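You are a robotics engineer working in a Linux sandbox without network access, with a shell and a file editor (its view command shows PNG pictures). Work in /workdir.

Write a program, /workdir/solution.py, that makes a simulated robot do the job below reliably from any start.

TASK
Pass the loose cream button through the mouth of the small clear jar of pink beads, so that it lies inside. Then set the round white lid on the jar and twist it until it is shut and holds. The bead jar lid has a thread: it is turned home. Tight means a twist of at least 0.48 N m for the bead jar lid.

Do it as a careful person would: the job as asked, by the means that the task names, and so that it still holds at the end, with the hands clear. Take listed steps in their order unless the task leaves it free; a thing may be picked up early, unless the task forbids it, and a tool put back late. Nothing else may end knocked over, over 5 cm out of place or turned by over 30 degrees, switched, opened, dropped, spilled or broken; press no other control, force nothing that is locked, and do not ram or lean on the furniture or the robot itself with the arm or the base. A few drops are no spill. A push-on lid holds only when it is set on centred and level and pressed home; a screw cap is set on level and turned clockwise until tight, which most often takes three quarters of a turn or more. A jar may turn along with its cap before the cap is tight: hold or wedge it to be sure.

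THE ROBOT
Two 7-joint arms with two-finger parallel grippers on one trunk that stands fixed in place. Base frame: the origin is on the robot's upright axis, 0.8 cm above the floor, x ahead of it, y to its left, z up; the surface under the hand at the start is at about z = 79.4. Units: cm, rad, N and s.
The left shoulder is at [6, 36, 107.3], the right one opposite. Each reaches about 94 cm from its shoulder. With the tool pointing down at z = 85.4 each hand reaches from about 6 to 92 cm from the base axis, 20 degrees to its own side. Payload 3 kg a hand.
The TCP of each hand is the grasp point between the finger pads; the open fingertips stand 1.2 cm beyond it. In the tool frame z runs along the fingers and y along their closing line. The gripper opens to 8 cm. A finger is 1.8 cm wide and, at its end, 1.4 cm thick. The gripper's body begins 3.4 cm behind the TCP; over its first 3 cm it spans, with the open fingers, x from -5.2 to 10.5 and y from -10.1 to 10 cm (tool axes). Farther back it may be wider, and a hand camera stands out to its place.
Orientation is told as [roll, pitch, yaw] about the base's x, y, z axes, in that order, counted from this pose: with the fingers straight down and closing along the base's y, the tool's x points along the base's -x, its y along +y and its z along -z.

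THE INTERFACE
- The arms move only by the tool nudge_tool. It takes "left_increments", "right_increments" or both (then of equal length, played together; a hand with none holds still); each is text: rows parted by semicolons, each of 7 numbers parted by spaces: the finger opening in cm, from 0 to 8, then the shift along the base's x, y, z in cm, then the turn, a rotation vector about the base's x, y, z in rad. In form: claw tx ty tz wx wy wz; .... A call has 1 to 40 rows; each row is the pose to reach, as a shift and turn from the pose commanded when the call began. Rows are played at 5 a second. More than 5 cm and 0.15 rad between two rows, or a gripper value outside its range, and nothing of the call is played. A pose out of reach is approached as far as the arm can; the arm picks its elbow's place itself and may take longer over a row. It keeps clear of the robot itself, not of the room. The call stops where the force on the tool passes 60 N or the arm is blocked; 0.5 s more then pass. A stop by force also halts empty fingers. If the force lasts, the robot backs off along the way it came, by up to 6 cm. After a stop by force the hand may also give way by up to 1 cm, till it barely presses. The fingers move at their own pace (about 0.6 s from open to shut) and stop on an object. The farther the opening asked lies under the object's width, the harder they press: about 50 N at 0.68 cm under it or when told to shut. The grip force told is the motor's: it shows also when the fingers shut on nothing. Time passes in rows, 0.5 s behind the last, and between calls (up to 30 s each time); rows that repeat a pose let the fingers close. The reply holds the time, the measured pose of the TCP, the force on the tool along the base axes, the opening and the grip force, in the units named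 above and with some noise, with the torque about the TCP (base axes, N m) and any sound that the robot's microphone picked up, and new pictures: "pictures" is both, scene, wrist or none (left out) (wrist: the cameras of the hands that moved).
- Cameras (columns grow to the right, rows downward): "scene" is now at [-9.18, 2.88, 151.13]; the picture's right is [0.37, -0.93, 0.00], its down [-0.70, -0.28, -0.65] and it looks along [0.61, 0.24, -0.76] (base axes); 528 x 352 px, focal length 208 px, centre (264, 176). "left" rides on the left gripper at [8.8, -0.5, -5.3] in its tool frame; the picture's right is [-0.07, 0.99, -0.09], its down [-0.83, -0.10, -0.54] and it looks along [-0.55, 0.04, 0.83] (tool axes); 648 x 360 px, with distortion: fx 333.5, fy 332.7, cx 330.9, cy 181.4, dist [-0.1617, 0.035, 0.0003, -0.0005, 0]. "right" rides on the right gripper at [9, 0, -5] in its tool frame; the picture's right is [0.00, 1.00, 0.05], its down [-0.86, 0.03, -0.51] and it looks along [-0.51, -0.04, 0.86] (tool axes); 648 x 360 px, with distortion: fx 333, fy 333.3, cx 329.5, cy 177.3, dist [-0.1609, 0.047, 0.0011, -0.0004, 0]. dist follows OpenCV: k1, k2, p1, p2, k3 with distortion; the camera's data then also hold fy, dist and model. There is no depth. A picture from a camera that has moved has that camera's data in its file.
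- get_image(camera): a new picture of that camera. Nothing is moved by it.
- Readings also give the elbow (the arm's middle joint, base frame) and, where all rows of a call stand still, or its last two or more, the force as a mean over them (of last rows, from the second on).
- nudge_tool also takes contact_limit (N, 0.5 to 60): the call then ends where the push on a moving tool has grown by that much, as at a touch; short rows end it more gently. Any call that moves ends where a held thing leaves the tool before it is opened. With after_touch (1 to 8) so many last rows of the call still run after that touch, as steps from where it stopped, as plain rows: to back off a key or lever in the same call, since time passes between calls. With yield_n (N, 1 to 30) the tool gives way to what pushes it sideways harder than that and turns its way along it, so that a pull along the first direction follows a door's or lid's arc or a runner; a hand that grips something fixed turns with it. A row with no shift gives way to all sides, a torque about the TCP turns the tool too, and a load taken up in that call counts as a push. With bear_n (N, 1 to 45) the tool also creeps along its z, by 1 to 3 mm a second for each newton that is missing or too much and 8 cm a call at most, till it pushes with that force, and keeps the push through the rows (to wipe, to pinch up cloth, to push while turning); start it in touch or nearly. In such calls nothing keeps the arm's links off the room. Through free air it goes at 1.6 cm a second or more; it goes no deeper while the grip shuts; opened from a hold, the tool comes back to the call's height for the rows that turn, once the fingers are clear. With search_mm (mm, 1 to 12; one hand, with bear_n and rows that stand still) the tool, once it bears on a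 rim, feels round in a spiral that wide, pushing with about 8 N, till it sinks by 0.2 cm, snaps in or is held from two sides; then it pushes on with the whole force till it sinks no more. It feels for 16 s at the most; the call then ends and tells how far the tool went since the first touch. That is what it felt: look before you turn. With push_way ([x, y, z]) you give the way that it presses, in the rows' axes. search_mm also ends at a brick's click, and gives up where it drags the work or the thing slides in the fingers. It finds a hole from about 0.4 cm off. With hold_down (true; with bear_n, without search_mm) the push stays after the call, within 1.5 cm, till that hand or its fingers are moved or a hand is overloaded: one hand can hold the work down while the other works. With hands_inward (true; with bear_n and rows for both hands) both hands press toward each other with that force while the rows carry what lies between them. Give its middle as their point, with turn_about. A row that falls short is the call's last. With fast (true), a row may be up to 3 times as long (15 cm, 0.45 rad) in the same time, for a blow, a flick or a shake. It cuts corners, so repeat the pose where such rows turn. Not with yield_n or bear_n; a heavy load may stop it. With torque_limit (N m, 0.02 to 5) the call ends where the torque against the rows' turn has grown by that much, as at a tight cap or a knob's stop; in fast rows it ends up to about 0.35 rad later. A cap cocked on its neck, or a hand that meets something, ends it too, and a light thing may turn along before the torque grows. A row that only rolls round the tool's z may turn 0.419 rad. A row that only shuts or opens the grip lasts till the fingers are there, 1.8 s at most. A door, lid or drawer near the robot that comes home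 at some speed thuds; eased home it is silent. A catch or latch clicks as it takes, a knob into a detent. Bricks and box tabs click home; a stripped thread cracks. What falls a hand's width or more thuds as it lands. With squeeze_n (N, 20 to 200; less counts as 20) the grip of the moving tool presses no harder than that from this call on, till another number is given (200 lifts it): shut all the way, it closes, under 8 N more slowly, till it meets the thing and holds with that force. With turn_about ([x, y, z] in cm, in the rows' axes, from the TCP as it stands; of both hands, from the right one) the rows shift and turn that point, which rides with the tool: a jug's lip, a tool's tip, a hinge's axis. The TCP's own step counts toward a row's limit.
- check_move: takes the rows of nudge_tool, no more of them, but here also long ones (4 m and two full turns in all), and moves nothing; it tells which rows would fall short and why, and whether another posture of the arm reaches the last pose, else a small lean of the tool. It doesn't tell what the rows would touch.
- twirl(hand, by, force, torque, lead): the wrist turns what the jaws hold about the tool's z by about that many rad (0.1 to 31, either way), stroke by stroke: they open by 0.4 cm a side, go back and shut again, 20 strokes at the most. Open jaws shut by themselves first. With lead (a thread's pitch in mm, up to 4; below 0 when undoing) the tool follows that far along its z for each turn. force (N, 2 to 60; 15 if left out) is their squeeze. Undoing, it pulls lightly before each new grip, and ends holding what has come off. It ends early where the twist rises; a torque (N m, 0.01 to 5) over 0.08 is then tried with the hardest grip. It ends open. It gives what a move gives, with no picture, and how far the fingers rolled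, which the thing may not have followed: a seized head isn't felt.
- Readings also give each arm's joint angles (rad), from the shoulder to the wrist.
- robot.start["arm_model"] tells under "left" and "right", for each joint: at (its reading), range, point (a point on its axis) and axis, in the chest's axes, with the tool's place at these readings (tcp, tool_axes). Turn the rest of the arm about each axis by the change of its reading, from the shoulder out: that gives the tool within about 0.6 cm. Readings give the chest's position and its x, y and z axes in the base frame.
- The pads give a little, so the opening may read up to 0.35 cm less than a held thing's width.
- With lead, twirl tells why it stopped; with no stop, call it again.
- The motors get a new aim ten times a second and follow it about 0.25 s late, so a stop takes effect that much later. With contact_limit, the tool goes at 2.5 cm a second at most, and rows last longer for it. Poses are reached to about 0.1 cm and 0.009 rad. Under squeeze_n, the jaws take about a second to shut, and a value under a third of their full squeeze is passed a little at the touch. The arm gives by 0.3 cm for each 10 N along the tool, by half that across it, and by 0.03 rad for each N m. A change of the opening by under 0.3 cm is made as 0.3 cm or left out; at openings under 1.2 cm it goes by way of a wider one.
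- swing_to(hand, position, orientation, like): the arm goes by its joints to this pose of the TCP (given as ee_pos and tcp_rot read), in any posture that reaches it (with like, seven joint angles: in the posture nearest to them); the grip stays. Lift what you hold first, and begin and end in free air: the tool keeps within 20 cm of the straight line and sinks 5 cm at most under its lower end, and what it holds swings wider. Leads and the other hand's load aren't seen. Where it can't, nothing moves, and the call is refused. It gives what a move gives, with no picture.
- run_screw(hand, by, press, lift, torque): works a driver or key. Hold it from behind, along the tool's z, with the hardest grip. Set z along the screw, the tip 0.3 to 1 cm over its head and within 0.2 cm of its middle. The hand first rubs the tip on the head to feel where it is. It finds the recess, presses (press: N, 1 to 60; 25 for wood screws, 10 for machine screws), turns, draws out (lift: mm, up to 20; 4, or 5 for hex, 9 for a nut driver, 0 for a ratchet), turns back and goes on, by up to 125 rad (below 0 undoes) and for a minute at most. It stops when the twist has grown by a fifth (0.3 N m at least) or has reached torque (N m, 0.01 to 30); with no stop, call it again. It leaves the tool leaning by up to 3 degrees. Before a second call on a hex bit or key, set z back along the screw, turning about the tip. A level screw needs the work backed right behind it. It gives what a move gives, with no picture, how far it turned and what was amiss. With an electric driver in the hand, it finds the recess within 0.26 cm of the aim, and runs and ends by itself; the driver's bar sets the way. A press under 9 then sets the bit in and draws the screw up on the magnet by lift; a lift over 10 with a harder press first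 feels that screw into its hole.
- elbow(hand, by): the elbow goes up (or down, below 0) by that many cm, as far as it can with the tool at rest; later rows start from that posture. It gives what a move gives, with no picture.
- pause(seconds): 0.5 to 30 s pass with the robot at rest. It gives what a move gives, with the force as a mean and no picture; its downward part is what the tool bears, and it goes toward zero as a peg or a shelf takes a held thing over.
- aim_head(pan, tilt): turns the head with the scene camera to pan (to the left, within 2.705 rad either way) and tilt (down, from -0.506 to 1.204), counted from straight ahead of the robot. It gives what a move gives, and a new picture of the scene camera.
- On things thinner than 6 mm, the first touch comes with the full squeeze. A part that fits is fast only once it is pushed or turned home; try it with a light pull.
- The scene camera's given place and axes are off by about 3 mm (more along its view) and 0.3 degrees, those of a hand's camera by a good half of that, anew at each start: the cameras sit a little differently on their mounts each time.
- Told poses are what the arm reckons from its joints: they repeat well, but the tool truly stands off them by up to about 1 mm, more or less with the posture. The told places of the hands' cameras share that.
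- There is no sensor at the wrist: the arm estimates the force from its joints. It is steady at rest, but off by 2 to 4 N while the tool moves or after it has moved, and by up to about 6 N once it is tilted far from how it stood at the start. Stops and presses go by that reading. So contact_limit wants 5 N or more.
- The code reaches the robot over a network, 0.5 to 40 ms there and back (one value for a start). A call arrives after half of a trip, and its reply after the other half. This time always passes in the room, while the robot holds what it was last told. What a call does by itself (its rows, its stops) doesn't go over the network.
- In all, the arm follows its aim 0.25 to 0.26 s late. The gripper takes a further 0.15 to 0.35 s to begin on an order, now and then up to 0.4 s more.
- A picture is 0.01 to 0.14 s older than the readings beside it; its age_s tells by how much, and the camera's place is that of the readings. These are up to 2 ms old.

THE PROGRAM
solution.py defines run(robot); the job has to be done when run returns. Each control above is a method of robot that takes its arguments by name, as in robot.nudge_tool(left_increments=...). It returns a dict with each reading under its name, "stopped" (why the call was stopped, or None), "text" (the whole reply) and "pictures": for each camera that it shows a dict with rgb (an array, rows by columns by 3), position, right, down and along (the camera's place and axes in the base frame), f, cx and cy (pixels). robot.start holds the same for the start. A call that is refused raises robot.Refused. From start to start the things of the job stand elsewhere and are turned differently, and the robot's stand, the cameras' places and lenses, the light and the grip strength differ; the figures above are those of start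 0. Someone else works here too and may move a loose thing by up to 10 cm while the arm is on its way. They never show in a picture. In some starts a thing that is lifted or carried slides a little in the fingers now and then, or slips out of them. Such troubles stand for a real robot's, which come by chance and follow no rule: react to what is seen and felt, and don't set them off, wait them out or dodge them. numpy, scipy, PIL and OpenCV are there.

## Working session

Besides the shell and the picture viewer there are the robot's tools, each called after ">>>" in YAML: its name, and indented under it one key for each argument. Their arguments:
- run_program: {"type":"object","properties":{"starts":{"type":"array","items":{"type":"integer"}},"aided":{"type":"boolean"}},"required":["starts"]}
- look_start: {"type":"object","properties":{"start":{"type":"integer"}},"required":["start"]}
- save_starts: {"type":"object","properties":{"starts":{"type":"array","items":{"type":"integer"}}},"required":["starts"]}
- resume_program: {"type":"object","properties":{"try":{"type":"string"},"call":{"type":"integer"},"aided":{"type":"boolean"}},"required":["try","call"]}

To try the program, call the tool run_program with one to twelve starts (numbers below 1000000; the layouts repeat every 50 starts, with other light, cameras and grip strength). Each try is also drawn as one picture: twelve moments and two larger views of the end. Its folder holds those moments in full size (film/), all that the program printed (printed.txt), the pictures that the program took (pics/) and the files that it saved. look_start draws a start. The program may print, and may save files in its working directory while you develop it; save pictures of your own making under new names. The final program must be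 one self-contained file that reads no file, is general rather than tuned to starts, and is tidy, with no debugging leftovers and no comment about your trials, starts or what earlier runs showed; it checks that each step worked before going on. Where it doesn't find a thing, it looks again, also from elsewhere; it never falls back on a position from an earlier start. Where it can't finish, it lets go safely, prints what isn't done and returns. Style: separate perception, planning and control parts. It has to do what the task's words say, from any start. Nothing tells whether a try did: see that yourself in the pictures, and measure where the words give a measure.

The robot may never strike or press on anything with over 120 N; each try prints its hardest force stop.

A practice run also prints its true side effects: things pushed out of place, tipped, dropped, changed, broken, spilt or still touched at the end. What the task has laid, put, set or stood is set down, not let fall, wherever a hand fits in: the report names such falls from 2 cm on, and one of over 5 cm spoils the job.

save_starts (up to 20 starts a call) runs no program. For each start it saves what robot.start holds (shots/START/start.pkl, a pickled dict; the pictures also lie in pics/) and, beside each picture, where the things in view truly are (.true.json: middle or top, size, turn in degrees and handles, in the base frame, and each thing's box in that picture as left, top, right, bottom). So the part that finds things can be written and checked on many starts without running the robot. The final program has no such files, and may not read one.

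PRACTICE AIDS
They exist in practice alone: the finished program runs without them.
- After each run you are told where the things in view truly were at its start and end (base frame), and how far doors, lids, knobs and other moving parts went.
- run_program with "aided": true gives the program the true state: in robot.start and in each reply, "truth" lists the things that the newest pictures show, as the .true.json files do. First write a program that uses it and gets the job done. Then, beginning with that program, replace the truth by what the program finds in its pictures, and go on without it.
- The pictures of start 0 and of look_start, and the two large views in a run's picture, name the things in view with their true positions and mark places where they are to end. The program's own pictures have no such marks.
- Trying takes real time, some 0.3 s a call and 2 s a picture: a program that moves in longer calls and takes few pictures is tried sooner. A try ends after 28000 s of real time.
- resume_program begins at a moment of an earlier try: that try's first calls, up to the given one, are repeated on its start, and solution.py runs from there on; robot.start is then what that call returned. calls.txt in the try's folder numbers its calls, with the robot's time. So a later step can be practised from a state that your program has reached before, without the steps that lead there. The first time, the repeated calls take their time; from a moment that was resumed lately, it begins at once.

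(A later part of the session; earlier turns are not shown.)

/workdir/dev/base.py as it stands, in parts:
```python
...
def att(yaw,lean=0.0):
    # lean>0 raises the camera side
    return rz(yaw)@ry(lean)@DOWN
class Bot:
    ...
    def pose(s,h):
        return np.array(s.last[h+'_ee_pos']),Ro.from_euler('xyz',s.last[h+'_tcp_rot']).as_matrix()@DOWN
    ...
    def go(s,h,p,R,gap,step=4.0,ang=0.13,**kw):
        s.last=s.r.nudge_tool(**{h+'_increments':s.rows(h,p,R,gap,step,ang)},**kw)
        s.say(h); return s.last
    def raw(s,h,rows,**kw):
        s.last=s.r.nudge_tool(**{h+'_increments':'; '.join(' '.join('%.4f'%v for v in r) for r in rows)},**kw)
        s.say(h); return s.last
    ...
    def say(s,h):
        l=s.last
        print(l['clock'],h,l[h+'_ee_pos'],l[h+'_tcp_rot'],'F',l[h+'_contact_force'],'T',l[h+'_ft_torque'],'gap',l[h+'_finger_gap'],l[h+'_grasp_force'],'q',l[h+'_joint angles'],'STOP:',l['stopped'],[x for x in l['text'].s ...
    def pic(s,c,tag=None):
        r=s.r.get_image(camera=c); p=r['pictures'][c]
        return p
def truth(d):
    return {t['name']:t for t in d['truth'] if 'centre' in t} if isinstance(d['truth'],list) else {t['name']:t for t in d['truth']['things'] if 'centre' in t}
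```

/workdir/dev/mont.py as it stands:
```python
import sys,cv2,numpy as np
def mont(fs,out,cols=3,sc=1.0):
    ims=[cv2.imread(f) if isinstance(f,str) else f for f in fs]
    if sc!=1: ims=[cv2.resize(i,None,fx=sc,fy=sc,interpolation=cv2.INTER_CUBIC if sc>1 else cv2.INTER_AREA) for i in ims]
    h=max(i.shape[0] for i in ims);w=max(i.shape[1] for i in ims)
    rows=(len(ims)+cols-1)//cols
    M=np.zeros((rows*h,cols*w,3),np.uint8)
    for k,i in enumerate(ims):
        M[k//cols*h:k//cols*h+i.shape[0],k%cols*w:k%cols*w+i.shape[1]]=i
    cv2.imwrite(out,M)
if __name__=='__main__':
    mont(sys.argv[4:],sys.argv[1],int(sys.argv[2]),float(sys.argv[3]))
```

>>> run_program:
  starts: [0]
  aided: true

```text
start 0: the program ran to its end; ended at 21 s after 25 calls; force stops 0; side effects: none; picture: runs/003_start0/film.png
truly, at the start (base frame, cm): button middle [60.6, 32.0, 79.6], turned -43.0 degrees; bead jar top [59.5, -2.3, 79.8], turned 10.0 degrees; bead jar middle [59.5, -2.3, 82.9], turned 10.0 degrees; bead jar lid middle [62.2, -15.8, 80.0], turned -39.0 degrees; round greeting stamp middle [80.6, -38.3, 80.2], turned 93.0 degrees; stamp positioner lid middle [80.2, -39.9, 80.6], turned to -0.0 degrees (shut 0.0, open 174.0); stamp positioner middle [81.1, -39.9, 80.0], turned -87.0 degrees; tumbler middle [44.9, 48.5, 84.2], turned -22.0 degrees; red ink pad lid middle [78.0, -57.8, 81.0], turned to -0.0 degrees (shut 0.0, open 118.0)
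truly, at the end (base frame, cm): bead jar top [59.5, -2.3, 79.8], turned 10.0 degrees; bead jar middle [59.5, -2.3, 82.9], turned 10.0 degrees; bead jar lid middle [62.2, -15.8, 80.0], turned -39.0 degrees; grid paper pad middle [85.0, 7.3, 79.8], turned -87.0 degrees; sailboat stamp middle [92.4, 4.9, 81.1], turned 52.0 degrees; round greeting stamp middle [80.6, -38.3, 80.2], turned 93.0 degrees; stamp positioner lid middle [80.2, -39.9, 80.6], turned to -0.0 degrees (shut 0.0, open 174.0); stamp positioner middle [81.1, -39.9, 80.0], turned -87.0 degrees; month stamp case spine middle [93.7, -2.1, 80.8], turned to -0.0 degrees (shut 0.0, open 90.0); craft mat middle [94.6, 5.5, 79.5], turned -87.0 degrees; gift tag stamp middle [95.5, 8.2, 80.5], turned -128.0 degrees; tea stamp case lid middle [92.6, 22.2, 81.3], turned to -0.0 degrees (shut 0.0, open 90.0); apple stamp middle [97.0, 1.3, 81.1], turned 52.0 degrees; tea stamp case sleeve middle [92.6, 22.7, 81.6], turned to -0.0 degrees (shut 0.0, open 5.0); tea stamp case middle [92.6, 22.6, 80.4], turned -87.0 degrees; season stamp sheet middle [98.1, 3.4, 81.3], turned 52.0 degrees
truly, parts that move: stamp positioner lid turns from 0 (shut) to 174 (open) degrees: -0 at the start, -0 to -0 on the way, -0 at the end; red ink pad lid turns from 0 (shut) to 118 (open) degrees: -0 at the start, -0 to -0 on the way, -0 at the end; month stamp case spine turns from 0 (shut) to 90 (open) degrees: -0 at the start, -0 to -0 on the way, -0 at the end; month stamp case lid turns from 0 (shut) to 90 (open) degrees: -0 at the start, -0 to -0 on the way, -0 at the end; tea stamp case lid turns from 0 (shut) to 90 (open) degrees: -0 at the start, -0 to -0 on the way, -0 at the end; tea stamp case sleeve turns from 0 (shut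) to 5 (open) degrees: -0 at the start, -0 to -0 on the way, -0 at the end; garden stamp case spine turns from 0 (shut) to 90 (open) degrees: 90 at the start, 90 to 90 on the way, 90 at the end; tea stamp case spine turns from 0 (shut) to 90 (open) degrees: -0 at the start, -0 to -0 on the way, -0 at the end
 turn about the tool's z of: [2.269, -4.538]"]
2.9 right [62.21, -15.8, 93.37] [0.0, 0.002, 0.002] F [-0.1, -0.9, -0.2] T [0.15, -0.08, -0.08] gap 8.0 0.0 q [0.208, 0.316, 0.143, 2.025, -0.061, 0.805, 0.386] STOP: None ["right joints allow a turn about the tool's z of: [1.745, -4.538]"]
4.2 right [59.54, -2.28, 91.43] [0.0, -0.005, -0.009] F [1.0, -1.2, -0.2] T [0.04, 0.06, -0.23] gap 8.0 0.0 q [0.389, 0.443, 0.187, 1.89, -0.115, 0.813, 0.646] STOP: None ["right joints allow a turn about the tool's z of: [1.571, -4.712]"]
5.6 right [64.43, -2.3, 90.41] [0.0, 0.501, 0.005] F [1.2, -0.7, 0.2] T [0.02, -0.02, -0.15] gap 8.0 0.1 q [0.319, 0.913, 0.23, 1.091, 0.051, 1.599, 0.489] STOP: None ["right joints allow a turn about the tool's z of: [1.745, -4.363]"]
7.4 right [59.55, -20.32, 99.38] [0.005, -0.003, 0.002] F [-0.1, -0.8, -1.1] T [0.05, -0.06, -0.24] gap 8.0 0.1 q [0.134, 0.115, 0.152, 2.135, -0.017, 0.887, 0.295] STOP: None ["right joints allow a turn about the tool's z of: [1.745, -4.014]"]
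9.3 left [60.58, 31.99, 93.45] [0.0, 0.002, 0.0] F [0.6, -0.9, 1.5] T [-0.01, 0.13, -0.07] gap 8.0 0.0 q [0.044, 0.185, 0.03, 2.213, -0.007, 0.745, 0.077] STOP: None ["left joints allow a turn about the tool's z of: [3.84, -2.094]"]
11.0 left [50.02, 14.99, 104.36] [0.002, -0.001, 0.002] F [0.5, 0.0, 2.3] T [-0.16, 0.13, 0.05] gap 8.0 0.1 q [0.23, -0.15, 0.211, 2.313, 0.035, 0.974, 0.421] STOP: None ["left joints allow a turn about the tool's z of: [4.014, -1.571]"]
every row is in reach
every row is in reach
every row is in reach
14.1 left [50.02, 15.0, 104.34] [0.002, -0.004, 1.569] F [0.9, -0.5, 0.4] T [-0.18, 0.02, -0.05] gap 8.0 0.0 q [0.119, -0.152, 0.319, 2.309, 0.054, 0.981, 1.972] STOP: None ["left joints allow a turn about the tool's z of: [5.585, 0.0]"]
16.6 left [59.5, 12.71, 101.45] [0.003, 1.199, 1.576] F [-0.3, -0.9, 0.3] T [-0.21, 0.02, -0.13] gap 8.0 0.0 q [0.026, 0.216, 0.11, 2.157, 1.381, 1.199, 0.829] STOP: None ["left joints allow a turn about the tool's z of: [4.363, -1.222]"]
19.8 right [59.57, -20.34, 99.39] [0.002, -0.497, 1.571] F [-1.1, -1.0, -0.1] T [0.03, -0.01, -0.21] gap 8.0 0.1 q [-0.035, 0.106, 0.211, 2.19, 0.634, 0.864, -1.822] STOP: None ["right joints allow a turn about the tool's z of: [3.84, -1.745]"]
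21.3 left [59.56, 4.68, 87.45] [0.002, 1.201, 1.57] F [0.5, -0.9, 1.2] T [-0.19, 0.1, -0.21] gap 8.0 0.0 q [0.12, 0.557, 0.188, 2.037, 1.55, 1.028, 0.6] STOP: None ["left joints allow a turn about the tool's z of: [4.189, -1.396]"]
```

```bash
cd /workdir; ls runs/003_start0 runs/003_start0/pics runs/003_start0/film; head -c 900 runs/003_start0/printed.txt; python dev/mont.py view/a.png 3 1 $(ls runs/003_start0/pics/*.png | grep -v 000_)
```

```text
runs/003_start0:
calls.txt
film
film.png
pics
printed.txt
solution.py

runs/003_start0/film:
00_0s.png
01_6s.png
02_6s.png
03_11s.png
04_11s.png
05_17s.png
06_17s.png
07_17s.png
08_17s.png
09_21s.png
10_21s.png
11_21s.png

runs/003_start0/pics:
000_left.json
000_left.png
000_right.json
000_right.png
000_scene.json
000_scene.png
002_right.json
002_right.png
005_right.json
005_right.png
008_right.json
008_right.png
011_left.json
011_left.png
020_left.json
020_left.png
021_scene.json
021_scene.png
023_left.json
023_left.png
024_right.json
024_right.png
026_left.json
026_left.png
027_right.json
027_right.png
028_scene.json
028_scene.png
<class 'list'> [{'name': 'button', 'centre': [60.6, 32.0, 79.6], 'size': [2.3, 2.3, 0.4], 'yaw': -43.0, 'tilt': 0, 'foot_top_z': [79.4, 79.8]}, {'name': 'bead jar', 'top': [59.5, -2.3, 79.8], 'size': [3.6, 3.6], 'yaw': 10.0}, {'name': 'bead jar', 'centre': [59.5, -2.3, 82.9], 'size': [5.5, 5.5, 7.0], 'yaw': 10.0, 
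1.7 right [62.18, -15.79, 85.36] [-0.002, 0.003, 0.002] F [0.2, -0.6, 0.4] T [0.11, 0.0, -0.06] gap 8.0 0.1 q [0.22, 0.464, 0.126, 2.04, -0.096, 0.646, 0.408] STOP: None ["right joints allow a turn about the tool's z of: [2.269, -4.538]"]
2.9 right [62.21, -15.8, 93.37] [0.0, 0.002, 0.002] F [-0.1, -0.9, -0.2] T [0.15, -0.08, -0.08] gap 8.0 0.0 q [0.208, 0.316, 0.143, 2.025, -0.061, 0.805, 0.386] STOP: None ["right joints allow a turn about the tool's z of: [1.745, -4.538]"]
4.2 right [59.54, -2.28, 91.43] [0.0, -0.005, -0.009] F [1.0, -1.2, -0.2] T [0.04, 0.06, -0.23] gap 8.0 
```

View /workdir/view/a.png

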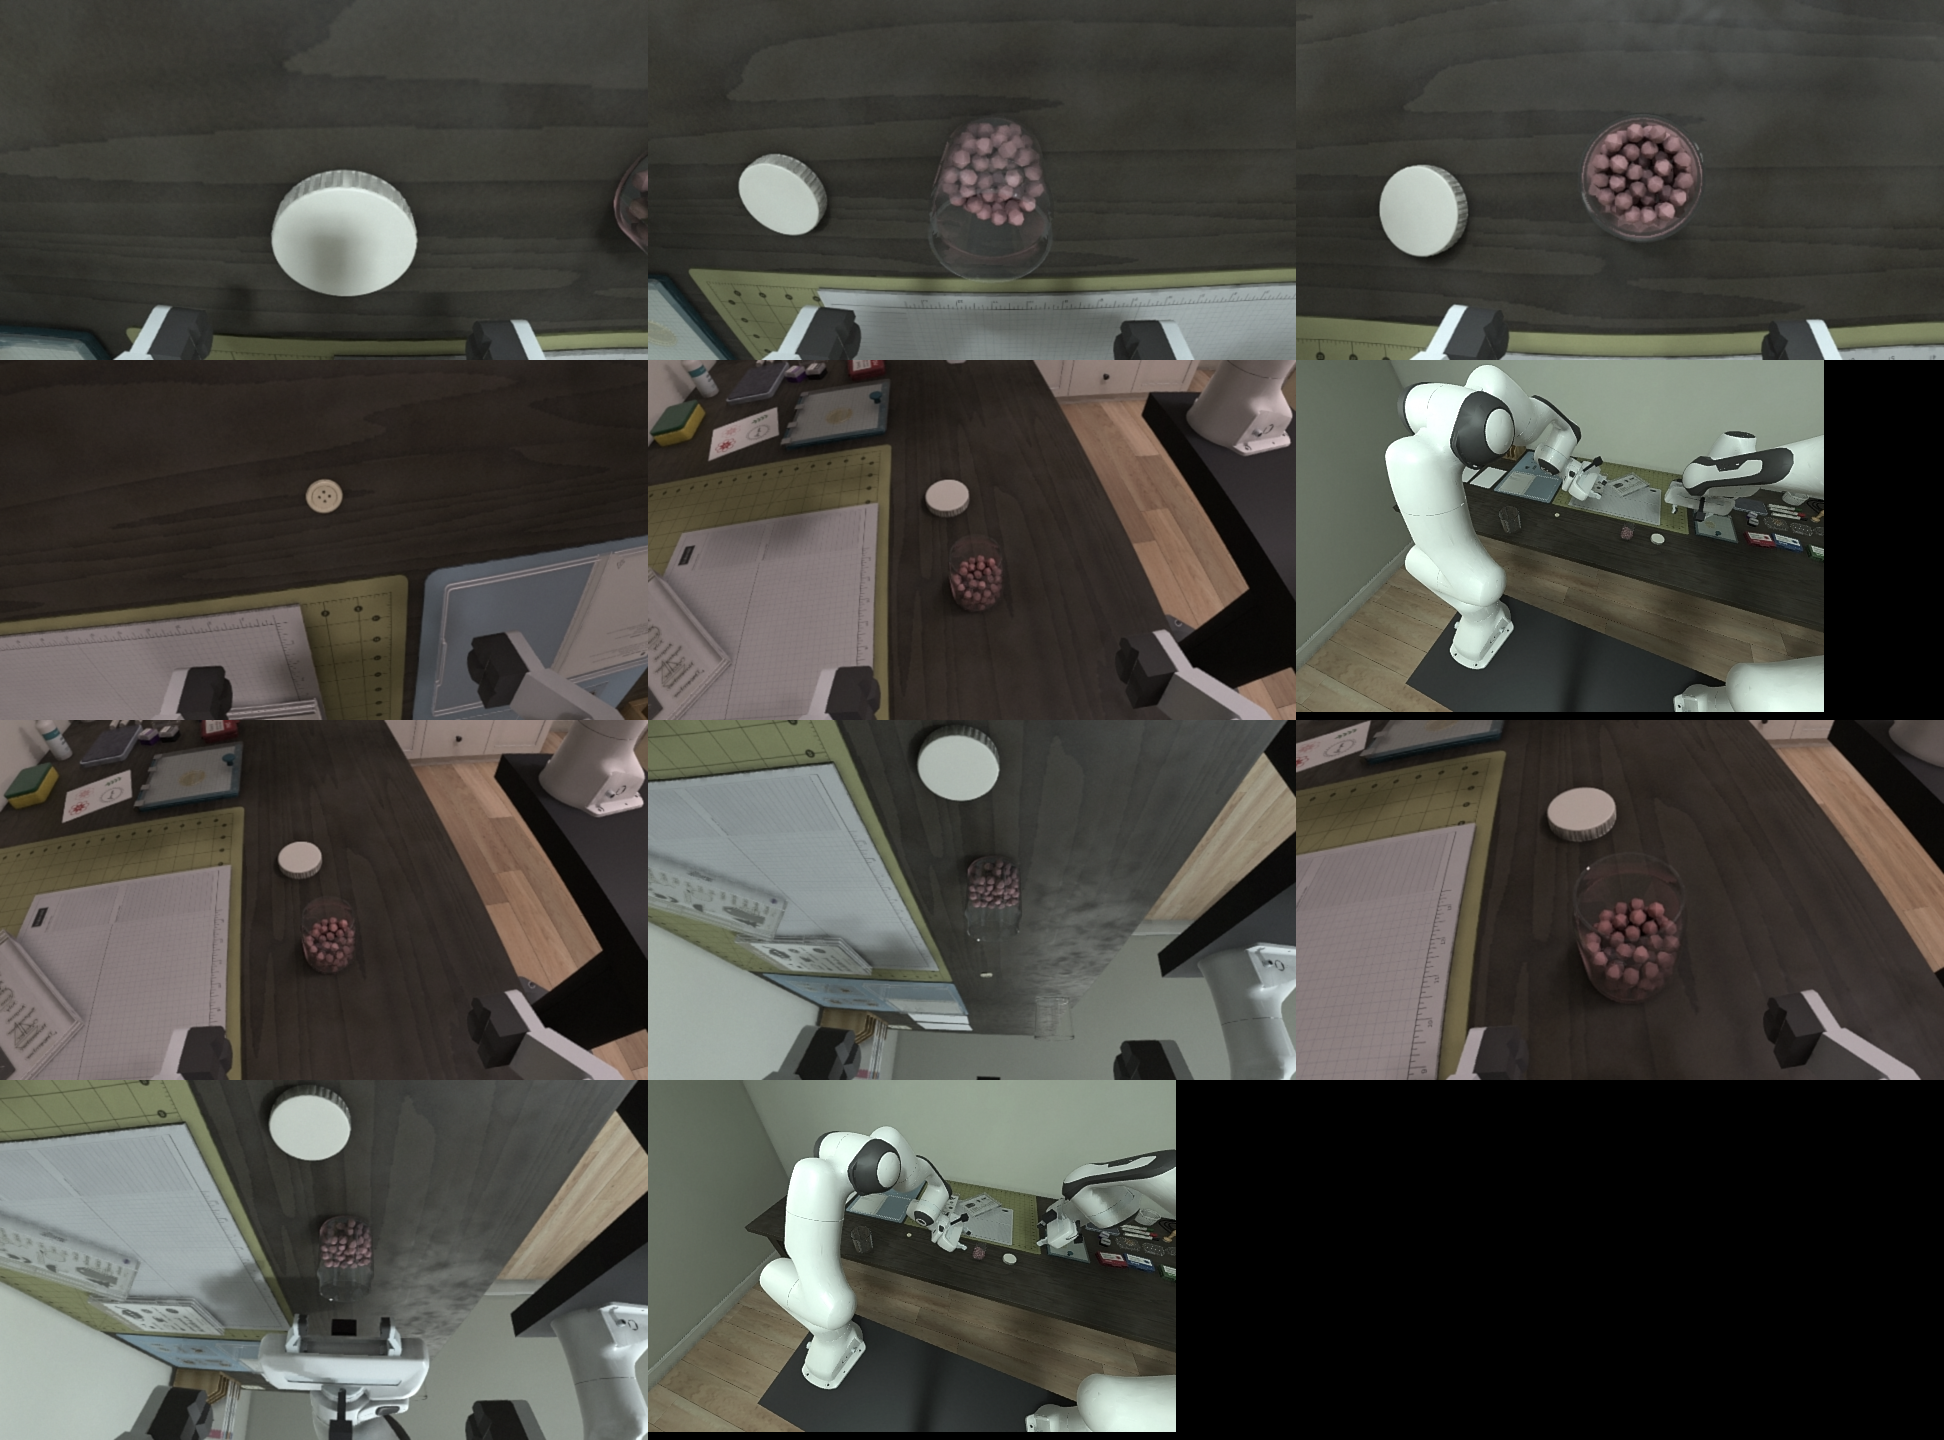

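View /workdir/runs/003_start0/film.png

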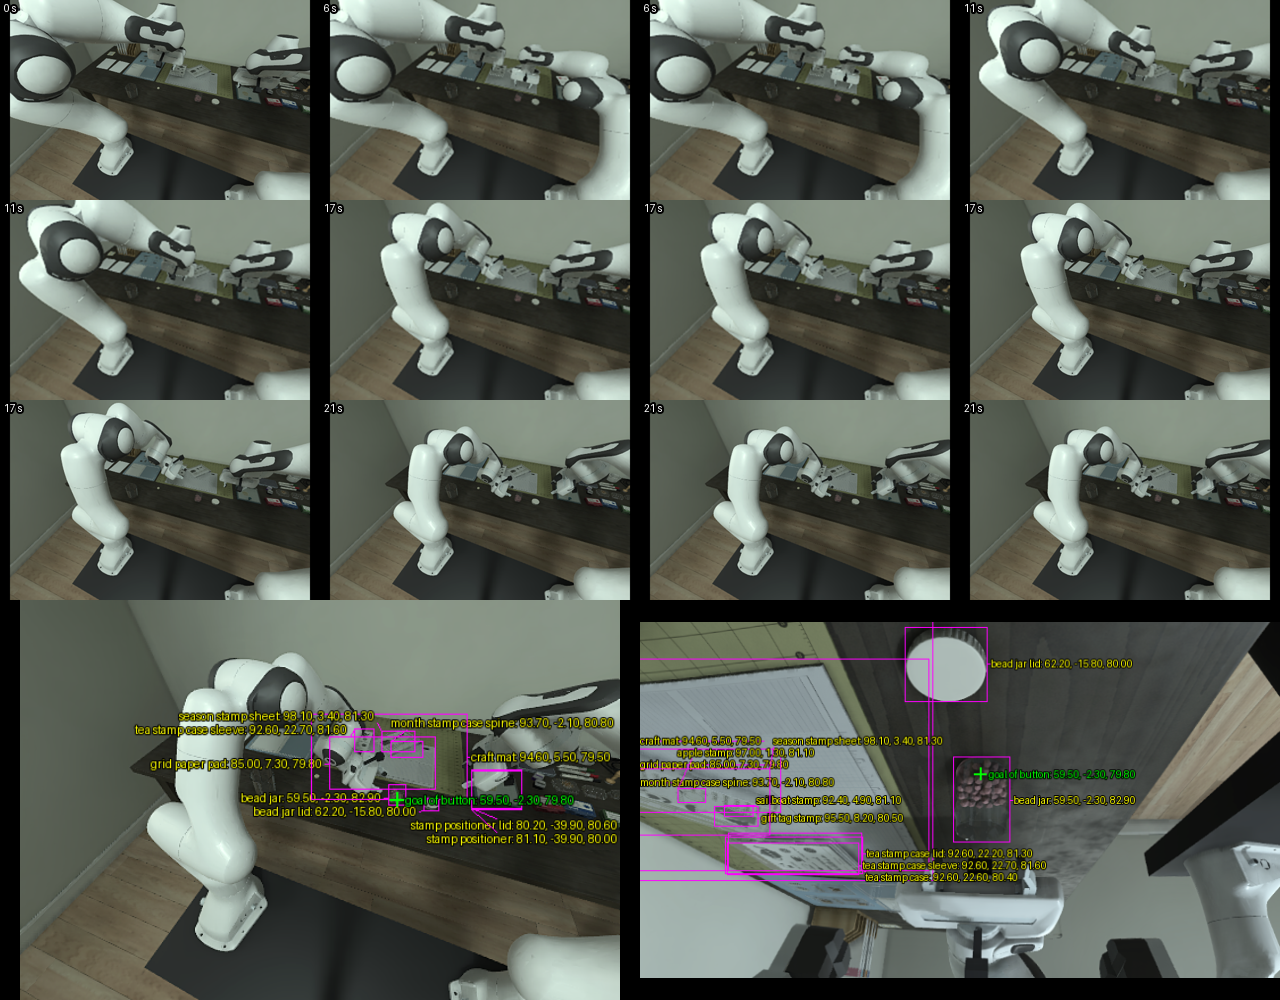

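```bash
cd /workdir; sed -i "s/('left_','right_','clock','chest','head')/('left_','right_','clock','chest','head','left joints','right joints')/" dev/base.py; cat dev/base.py > solution.py; cat >> solution.py <<'E'
def run(robot):
    b=Bot(robot)
    T=truth(robot.start)
    J=np.array(T['bead jar']['centre']); L=np.array(T['bead jar lid']['centre']); B=np.array(T['button']['centre'])
    z0,zt=T['bead jar']['foot_top_z']
    b.go('left',[55,12,z0+20],att(0),4)
    b.go('right',[55,-5,z0+31],att(np.pi/2,-1.0),8); b.pic('right')
    b.go('left',None,att(np.pi/2),4); b.pic('right')
    b.go('left',None,att(0),4)
    b.go('right',[55,-25,z0+25],att(0),8)
    b.go('left',[B[0],B[1],z0+12],att(0),4)
    b.go('left',[B[0],B[1],z0+2.2],att(0),4); b.pic('left')
    b.go('left',[B[0],B[1],z0+0.5],att(0),4,step=0.15,contact_limit=6)
    p,_=b.pose('left')
    b.go('left',p+[0,0,0.08],None,4)
    b.raw('left',[[0,0,0,0,0,0,0]]*2,squeeze_n=20); b.pic('left')
    b.go('left',[B[0],B[1],z0+12],att(0),0); b.pic('left')
    b.go('left',[J[0],J[1],z0+12],att(0),0); b.pic('left')
    b.go('left',[J[0],J[1],zt+1.6],att(0),0)
    b.go('left',[J[0],J[1],zt-1.5],att(0),0,step=0.15,contact_limit=5); b.pic('left')
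    b.raw('left',[[0,0,0,0.3,0,0,0]])
    b.raw('left',[[2.8,0,0,0,0,0,0]]*3); b.pic('left')
    b.go('left',[J[0],J[1],z0+14],att(0),2.8); b.pic('left')
    b.go('left',[50,30,z0+25],att(0),8)
    b.go('right',[L[0],L[1],z0+12],att(np.pi/2),7.5)
    b.go('right',[L[0],L[1],z0+1.5],att(np.pi/2),7.5); b.pic('right')
    b.raw('right',[[0,0,0,0,0,0,0]]*2,squeeze_n=30); b.pic('right')
    b.go('right',[L[0],L[1],z0+12],att(np.pi/2),0)
    b.go('right',[J[0],J[1],z0+12],att(np.pi/2),0); b.pic('right')
    b.go('right',[J[0],J[1],zt+2],att(np.pi/2),0)
    b.go('right',[J[0],J[1],zt-0.5],att(np.pi/2),0,step=0.15,contact_limit=6); b.pic('right')
    for k in range(8):
        b.raw('right',[[0,0,0,0,0,0,-0.1*i] for i in range(1,5)],bear_n=8)
    b.pic('right')
E
```

```text
(no output)
```

>>> run_program:
  starts: [0]
  aided: true

```text
start 0: the program ran to its end; ended at 57 s after 47 calls; force stops 0; side effects: bead jar/cap is still touched; picture: runs/004_start0/film.png
truly, at the start (base frame, cm): button middle [60.6, 32.0, 79.6], turned -43.0 degrees; bead jar top [59.5, -2.3, 79.8], turned 10.0 degrees; bead jar middle [59.5, -2.3, 82.9], turned 10.0 degrees; bead jar lid middle [62.2, -15.8, 80.0], turned -39.0 degrees; round greeting stamp middle [80.6, -38.3, 80.2], turned 93.0 degrees; stamp positioner lid middle [80.2, -39.9, 80.6], turned to -0.0 degrees (shut 0.0, open 174.0); stamp positioner middle [81.1, -39.9, 80.0], turned -87.0 degrees; tumbler middle [44.9, 48.5, 84.2], turned -22.0 degrees; red ink pad lid middle [78.0, -57.8, 81.0], turned to -0.0 degrees (shut 0.0, open 118.0)
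truly, at the end (base frame, cm): button middle [60.0, -2.1, 82.8], turned -53.0 degrees; bead jar top [59.7, -2.4, 79.8], turned 11.0 degrees; bead jar middle [59.7, -2.4, 82.9], turned 11.0 degrees; bead jar lid middle [59.7, -2.4, 86.2], turned 138.0 degrees; grid paper pad middle [85.0, 7.3, 79.8], turned -87.0 degrees; tumbler middle [44.9, 48.5, 84.2], turned -22.0 degrees; sailboat stamp middle [92.4, 4.9, 81.1], turned 52.0 degrees; month stamp case spine middle [93.7, -2.1, 80.8], turned to -0.0 degrees (shut 0.0, open 90.0); craft mat middle [94.6, 5.5, 79.5], turned -87.0 degrees; gift tag stamp middle [95.5, 8.2, 80.5], turned -128.0 degrees; season stamp sheet middle [98.1, 3.4, 81.3], turned 52.0 degrees; month stamp sheet middle [98.0, 3.3, 80.4], turned -128.0 degrees; cardstock liner middle [98.0, 3.3, 80.1], turned -128.0 degrees; month stamp case middle [98.1, 3.5, 81.2], turned 52.0 degrees; month stamp case lid middle [98.4, 3.8, 80.3], turned to -0.0 degrees (shut 0.0, open 90.0); tea stamp case lid middle [92.6, 22.2, 81.3], turned to -0.0 degrees (shut 0.0, open 90.0)
truly, parts that move: stamp positioner lid turns from 0 (shut) to 174 (open) degrees: -0 at the start, -0 to -0 on the way, -0 at the end; red ink pad lid turns from 0 (shut) to 118 (open) degrees: -0 at the start, -0 to -0 on the way, -0 at the end; tea stamp case lid turns from 0 (shut) to 90 (open) degrees: -0 at the start, -0 to -0 on the way, -0 at the end; tea stamp case sleeve turns from 0 (shut) to 5 (open) degrees: -0 at the start, -0 to -0 on the way, -0 at the end; garden stamp case spine turns from 0 (shut) to 90 (open) degrees: 90 at the start, 90 to 90 on the way, 90 at the end; tea stamp case spine turns from 0 (shut) to 90 (open) degrees: -0 at the start, -0 to -0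 on the way, -0 at the end; garden stamp case sleeve turns from 0 (shut) to 5 (open) degrees: -0 at the start, -0 to -0 on the way, -0 at the end; garden stamp case lid turns from 0 (shut) to 90 (open) degrees: 90 at the start, 90 to 90 on the way, 90 at the end
565, 0.197, 2.028, -0.197, 0.567, -1.091] STOP: None []
41.5 right [62.16, -15.8, 91.46] [0.0, 0.0, 1.576] F [-0.4, 1.3, -1.9] T [-0.26, -0.24, -0.08] gap 5.38 28.9 q [0.099, 0.354, 0.255, 2.037, -0.126, 0.764, -1.147] STOP: None []
42.9 right [59.58, -2.26, 91.35] [0.0, -0.003, 1.569] F [-0.3, -0.3, -0.3] T [-0.03, -0.03, 0.03] gap 5.38 28.5 q [0.284, 0.457, 0.298, 1.885, -0.175, 0.822, -0.895] STOP: None []
43.6 right [59.47, -2.31, 88.47] [0.0, -0.003, 1.567] F [-0.5, -1.4, 0.5] T [0.24, -0.02, -0.07] gap 5.38 28.5 q [0.291, 0.504, 0.288, 1.897, -0.195, 0.764, -0.881] STOP: None []
46.7 right [59.59, -2.31, 87.15] [-0.002, 0.005, 1.568] F [-1.4, -0.6, 0.7] T [0.04, -0.16, -0.15] gap 5.38 28.4 q [0.302, 0.531, 0.278, 1.892, -0.213, 0.749, -0.869] STOP: stopped in row 13 (right hand): the force on the tool changed by as much as was asked; the commanded pose now lies on the row's line, as far along as the tool got ["stopped in row 13 (right hand): the force on the tool changed by as much as was asked; the commanded pose now lies on the row's line, as far along as the tool got"]
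48.0 right [59.59, -2.34, 87.11] [-0.002, 0.0, 1.175] F [0.4, -1.1, 5.9] T [0.11, -0.06, -0.06] gap 5.38 28.4 q [0.361, 0.522, 0.211, 1.895, -0.155, 0.738, -0.513] STOP: None []
49.3 right [59.57, -2.33, 87.1] [0.0, -0.002, 0.773] F [-0.5, -1.0, 8.3] T [0.26, 0.03, -0.13] gap 5.38 28.6 q [0.429, 0.517, 0.14, 1.897, -0.103, 0.733, -0.147] STOP: None []
50.6 right [59.56, -2.31, 87.08] [0.0, 0.0, 0.374] F [-2.2, -1.4, 8.5] T [0.02, -0.34, -0.08] gap 5.38 28.4 q [0.496, 0.513, 0.07, 1.895, -0.051, 0.733, 0.22] STOP: None []
51.9 right [59.55, -2.28, 87.05] [0.0, 0.0, -0.025] F [-3.7, -3.2, 9.4] T [0.12, -0.26, -0.13] gap 5.38 28.9 q [0.562, 0.513, -0.002, 1.897, 0.0, 0.731, 0.585] STOP: None []
53.2 right [59.56, -2.26, 87.01] [0.002, 0.0, -0.426] F [1.5, -1.4, 7.2] T [0.13, 0.07, -0.02] gap 5.38 29.0 q [0.63, 0.515, -0.072, 1.897, 0.052, 0.731, 0.955] STOP: None []
54.5 right [59.57, -2.26, 86.98] [0.002, 0.0, -0.824] F [0.1, 0.0, 5.8] T [0.17, -0.05, 0.0] gap 5.38 28.6 q [0.696, 0.518, -0.143, 1.895, 0.106, 0.733, 1.316] STOP: None []
55.9 right [59.59, -2.27, 86.96] [0.004, 0.002, -1.223] F [0.2, 1.5, 7.2] T [0.1, -0.09, -0.01] gap 5.38 28.9 q [0.763, 0.525, -0.213, 1.897, 0.161, 0.733, 1.681] STOP: None []
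57.2 right [59.61, -2.27, 86.94] [0.005, 0.003, -1.623] F [1.3, -0.1, 6.9] T [-0.03, 0.04, 0.06] gap 5.38 28.1 q [0.829, 0.534, -0.284, 1.895, 0.215, 0.737, 2.047] STOP: None []
```

```bash
cd /workdir; cut -c1-130 runs/004_start0/printed.txt | head -24; tail -12 runs/004_start0/calls.txt | cut -c1-150; python dev/mont.py view/a.png 3 1 $(ls runs/004_start0/pics/*.png | grep -v 000_)
```

```text
1.5 left [54.94, 11.97, 99.41] [0.002, 0.0, 0.0] F [0.2, -0.8, 2.4] T [-0.06, -0.1, 0.05] gap 4.0 0.0 q [0.206, 0.086, 0.253, 2.17
4.8 right [55.03, -5.01, 110.46] [-0.005, -0.998, 1.576] F [-1.0, 1.2, 2.0] T [-0.25, -0.03, -0.32] gap 8.0 0.0 q [0.424, -0.031, 
8.0 left [55.0, 11.99, 99.39] [-0.003, 0.0, 1.578] F [-0.6, 0.8, 1.6] T [-0.25, -0.16, 0.02] gap 4.0 0.0 q [0.272, 0.084, 0.187, 2
11.1 left [55.02, 12.0, 99.39] [0.003, -0.002, -0.01] F [0.9, -0.1, 1.6] T [-0.17, 0.12, 0.09] gap 4.0 0.0 q [0.211, 0.087, 0.248,
14.4 right [55.04, -25.02, 104.35] [0.004, 0.0, -0.004] F [0.6, -0.8, -0.3] T [0.08, 0.13, -0.1] gap 8.0 0.1 q [0.093, -0.105, 0.1
16.1 left [60.58, 32.06, 91.38] [0.0, 0.001, -0.002] F [-0.9, -1.5, 0.3] T [-0.03, -0.13, 0.08] gap 4.0 0.0 q [-0.005, 0.223, 0.07
17.2 left [60.66, 31.9, 81.6] [0.002, 0.001, -0.002] F [0.6, -0.2, 2.6] T [-0.02, 0.05, 0.03] gap 4.0 0.1 q [0.01, 0.438, 0.061, 2
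19.7 left [60.58, 31.97, 80.63] [0.0, 0.001, 0.004] F [1.5, 0.3, 2.2] T [-0.26, 0.17, 0.12] gap 4.0 0.1 q [0.01, 0.459, 0.058, 2.2
20.4 left [60.6, 31.98, 80.73] [0.0, 0.0, 0.004] F [1.2, -0.3, 2.5] T [-0.12, 0.22, 0.02] gap 4.0 0.0 q [0.01, 0.457, 0.059, 2.218
22.7 left [60.6, 31.98, 80.72] [0.0, 0.0, 0.004] F [1.3, -0.3, 2.5] T [-0.13, 0.23, 0.01] gap 2.17 17.6 q [0.01, 0.457, 0.059, 2.2
23.8 left [60.57, 32.12, 91.32] [0.0, 0.003, 0.004] F [0.3, -1.9, 0.5] T [0.12, -0.01, -0.04] gap 2.17 18.2 q [-0.003, 0.223, 0.07
26.1 left [59.58, -2.38, 91.51] [-0.005, -0.002, -0.002] F [0.1, 0.7, 1.9] T [-0.22, 0.0, -0.04] gap 2.17 18.3 q [0.429, 0.517, 0.
26.9 left [59.44, -2.33, 87.98] [0.002, 0.0, -0.003] F [0.3, -0.6, 1.1] T [-0.11, -0.08, 0.05] gap 2.17 17.9 q [0.44, 0.572, 0.201
28.6 left [59.48, -2.32, 87.58] [0.002, 0.002, -0.002] F [1.1, 0.4, 0.6] T [-0.17, -0.12, 0.1] gap 2.17 17.7 q [0.442, 0.579, 0.20
29.3 left [59.44, -2.26, 87.81] [0.002, 0.002, -0.002] F [0.0, 0.7, 1.5] T [-0.21, -0.04, 0.12] gap 2.17 17.7 q [0.44, 0.574, 0.20
30.8 left [59.44, -2.27, 87.81] [0.002, 0.002, -0.002] F [0.0, 0.8, 1.5] T [-0.21, -0.04, 0.12] gap 2.77 0.1 q [0.44, 0.574, 0.201
31.8 left [59.49, -2.33, 93.47] [0.002, 0.002, -0.002] F [1.0, 0.2, 2.1] T [-0.13, 0.01, 0.02] gap 2.77 0.1 q [0.431, 0.487, 0.215
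34.1 left [49.96, 30.02, 104.38] [-0.003, -0.007, 0.002] F [0.7, -0.3, 0.0] T [-0.08, 0.09, 0.03] gap 7.99 0.0 q [0.119, -0.283, 0
37.2 right [62.18, -15.78, 91.47] [0.0, 0.0, 1.571] F [-0.4, -1.6, -0.7] T [0.02, -0.1, -0.09] gap 7.5 0.2 q [0.112, 0.354, 0.243,
38.3 right [62.26, -15.78, 80.92] [0.001, 0.0, 1.567] F [-1.2, -0.5, 0.3] T [-0.04, -0.05, -0.1] gap 7.5 0.1 q [0.143, 0.567, 0.19
40.4 right [62.17, -15.8, 80.81] [0.001, 0.0, 1.567] F [-1.3, -0.8, -0.6] T [0.01, -0.13, -0.09] gap 5.38 28.8 q [0.145, 0.565, 0.
41.5 right [62.16, -15.8, 91.46] [0.0, 0.0, 1.576] F [-0.4, 1.3, -1.9] T [-0.26, -0.24, -0.08] gap 5.38 28.9 q [0.099, 0.354, 0.25
42.9 right [59.58, -2.26, 91.35] [0.0, -0.003, 1.569] F [-0.3, -0.3, -0.3] T [-0.03, -0.03, 0.03] gap 5.38 28.5 q [0.284, 0.457, 0
43.6 right [59.47, -2.31, 88.47] [0.0, -0.003, 1.567] F [-0.5, -1.4, 0.5] T [0.24, -0.02, -0.07] gap 5.38 28.5 q [0.291, 0.504, 0.
36 43.6 s nudge_tool
37 46.7 s nudge_tool
38 46.7 s get_image
39 48.0 s nudge_tool
40 49.3 s nudge_tool
41 50.6 s nudge_tool
42 51.9 s nudge_tool
43 53.2 s nudge_tool
44 54.5 s nudge_tool
45 55.9 s nudge_tool
46 57.2 s nudge_tool
47 57.2 s get_image
```

View /workdir/view/a.png

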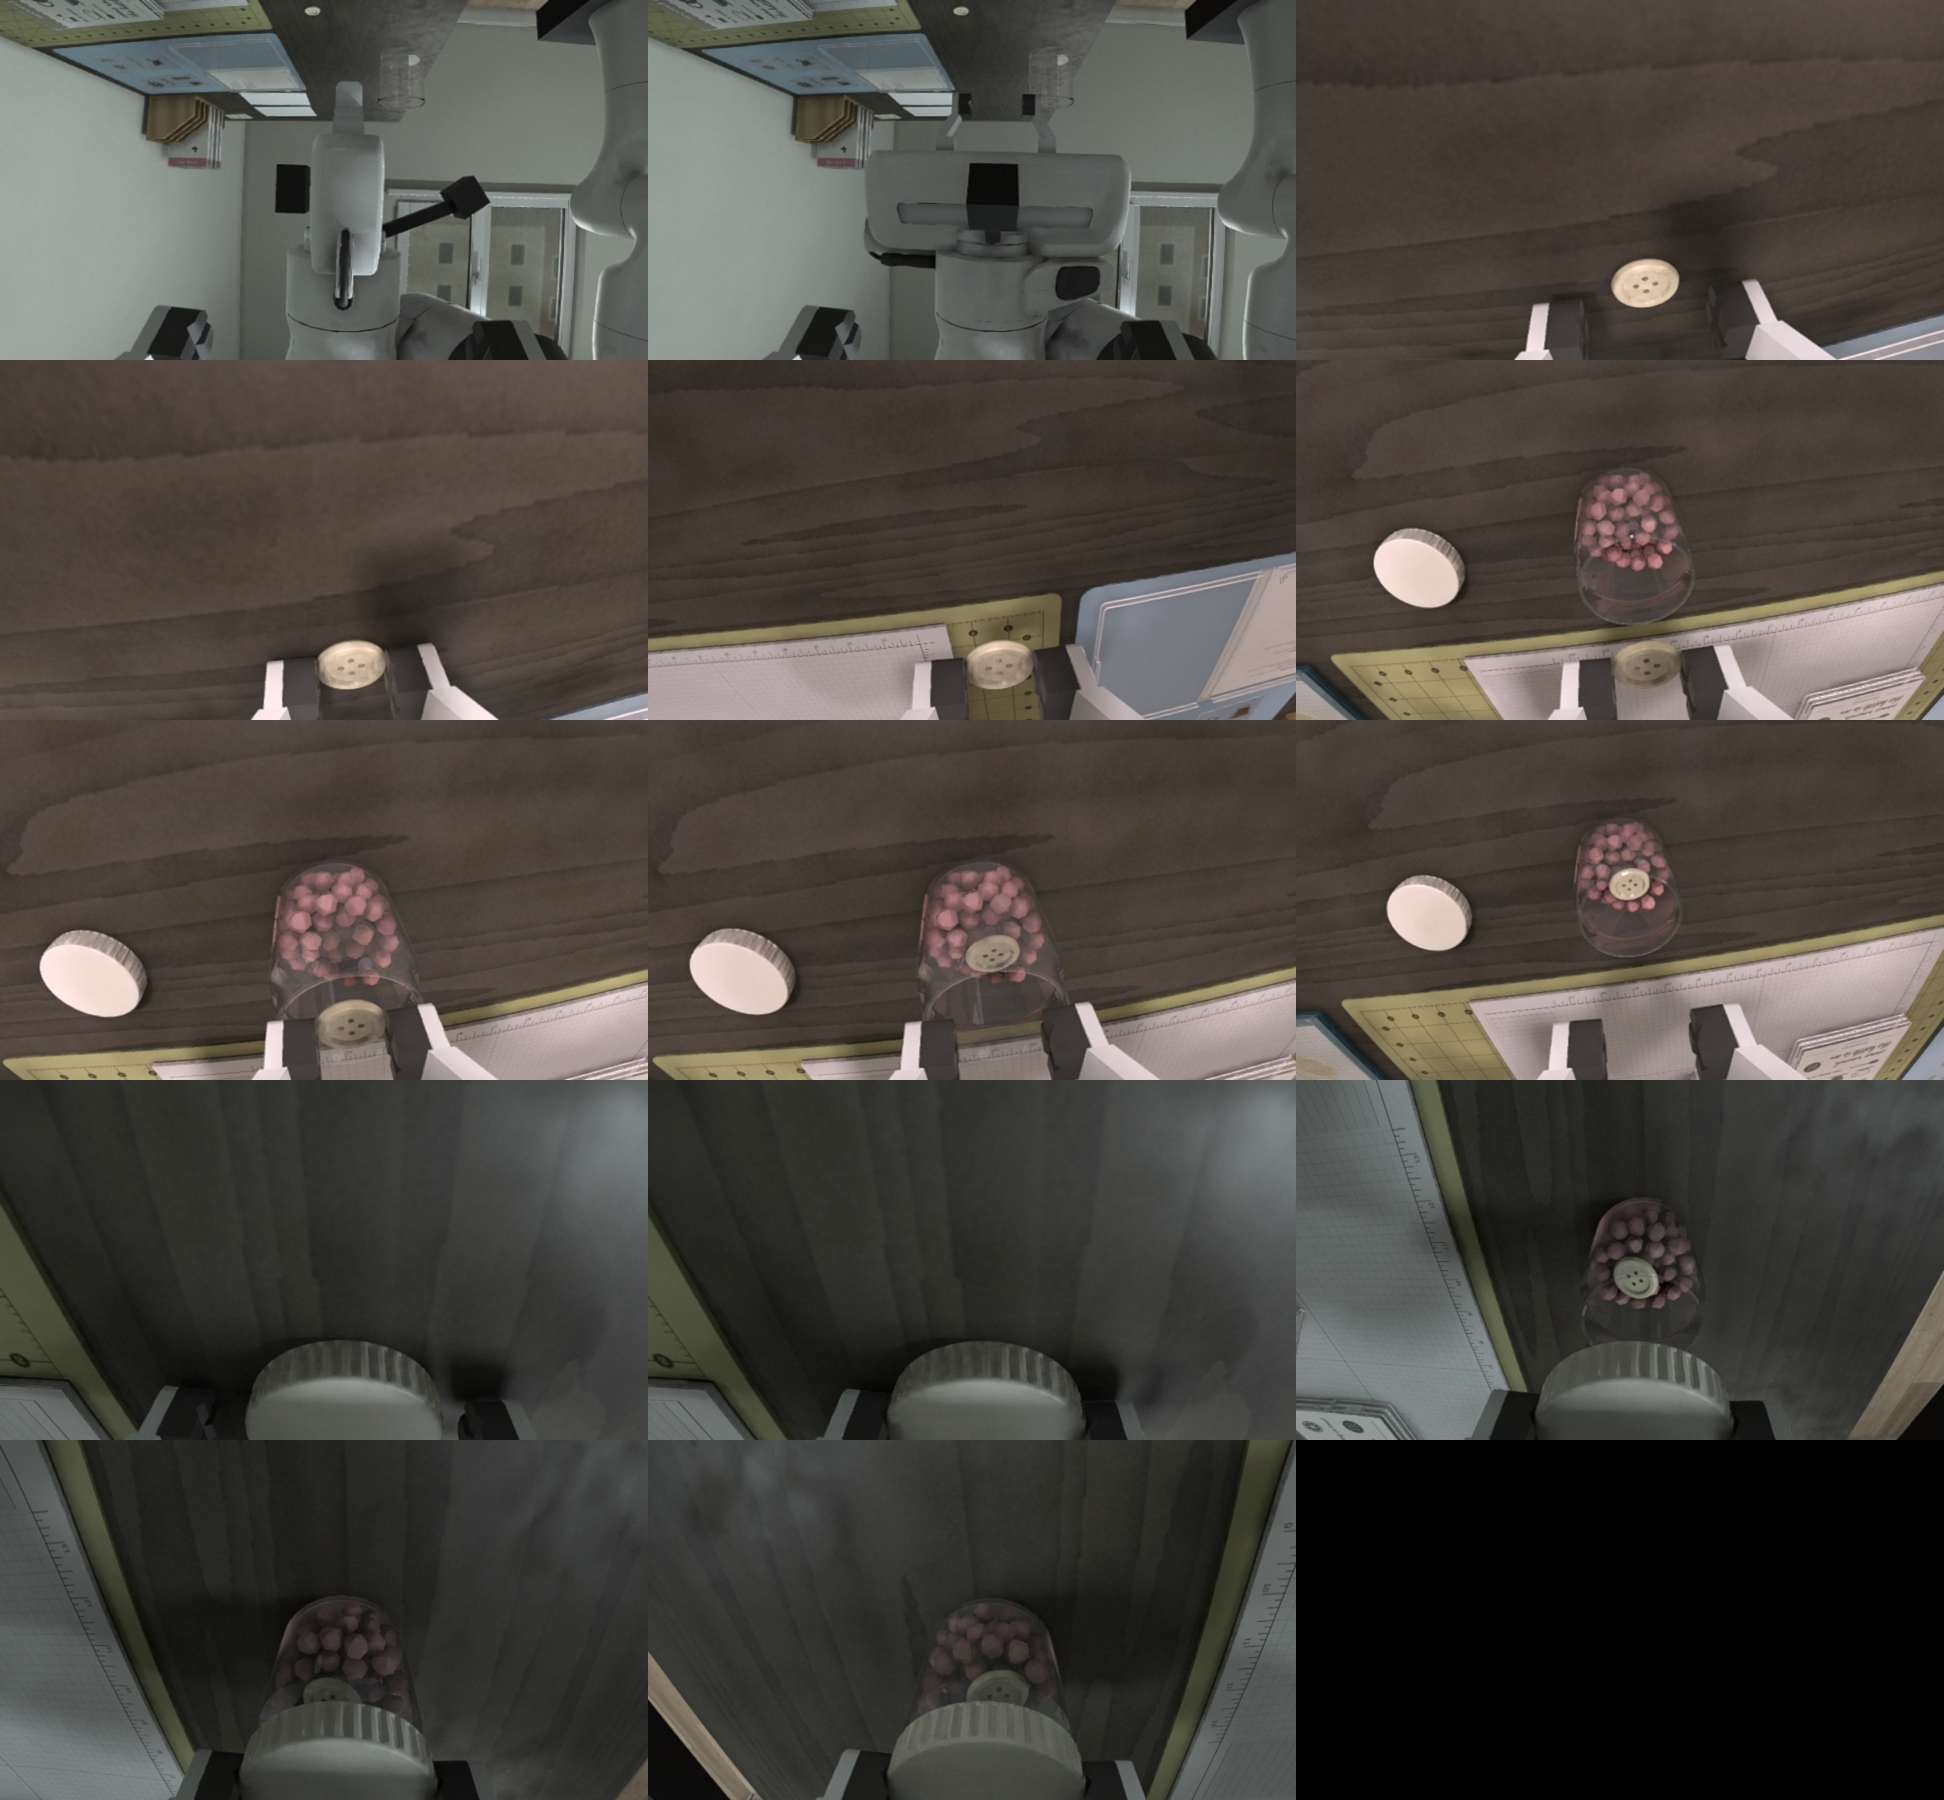

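```bash
cd /workdir; cat > dev/geo.py <<'E'
import json,cv2,numpy as np,glob
fs=sorted(glob.glob('runs/004_start0/pics/*_right.png'))[1:3]
outs=[]
for f in fs:
    c=json.load(open(f[:-3]+'json')); im=cv2.imread(f)
    R=np.array([c['right'],c['down'],c['along']]);K=np.array([[c['f'],0,c['cx']],[0,c['fy'],c['cy']],[0,0,1]])
    u,v=np.meshgrid(np.arange(-14,14,1/30),np.arange(22,-4,-1/30))
    P=np.stack([55-u,12+0*u,99.4+v],-1).reshape(-1,3)
    q=(P-c['position'])@R.T
    px=cv2.projectPoints(q,np.zeros(3),np.zeros(3),K,np.array(c['dist'],float))[0].reshape(*u.shape,2).astype(np.float32)
    o=cv2.remap(im,px[...,0],px[...,1],cv2.INTER_CUBIC)
    for a in range(-14,14,2):
        cv2.line(o,((a+14)*30,0),((a+14)*30,780),(0,255,255) if a else (0,0,255),1); cv2.putText(o,str(a),((a+14)*30+2,12),0,0.4,(0,0,255))
    for a in range(-4,22,2):
        cv2.line(o,(0,(22-a)*30),(840,(22-a)*30),(0,255,255) if a else (0,0,255),1); cv2.putText(o,str(a),(2,(22-a)*30-2),0,0.4,(0,0,255))
    outs.append(o)
cv2.imwrite('view/a.png',np.hstack(outs))
E
python dev/geo.py
cat dev/base.py > solution.py; cat >> solution.py <<'E'
def run(robot):
    b=Bot(robot)
    def st():
        r=robot.get_image(camera='right'); T=truth(r)
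        print('   ',[(n,T[n]['centre'],T[n]['yaw']) for n in ['bead jar','bead jar lid'] if n in T])
    b.raw('right',[[7,0,0,0,0,0,0]]*2)
    b.go('right',None,att(0),7); b.go('right',[59.7,-2.4,86.95],att(1.5),7)
    b.raw('right',[[0,0,0,0,0,0,0]]*2,squeeze_n=200); st()
    for k in range(10):
        b.raw('right',[[0,0,0,0,0,0,-0.1*i] for i in [1,2,3,3,3]],bear_n=10 if k<7 else 40); st()
E
```

```text
(no output)
```

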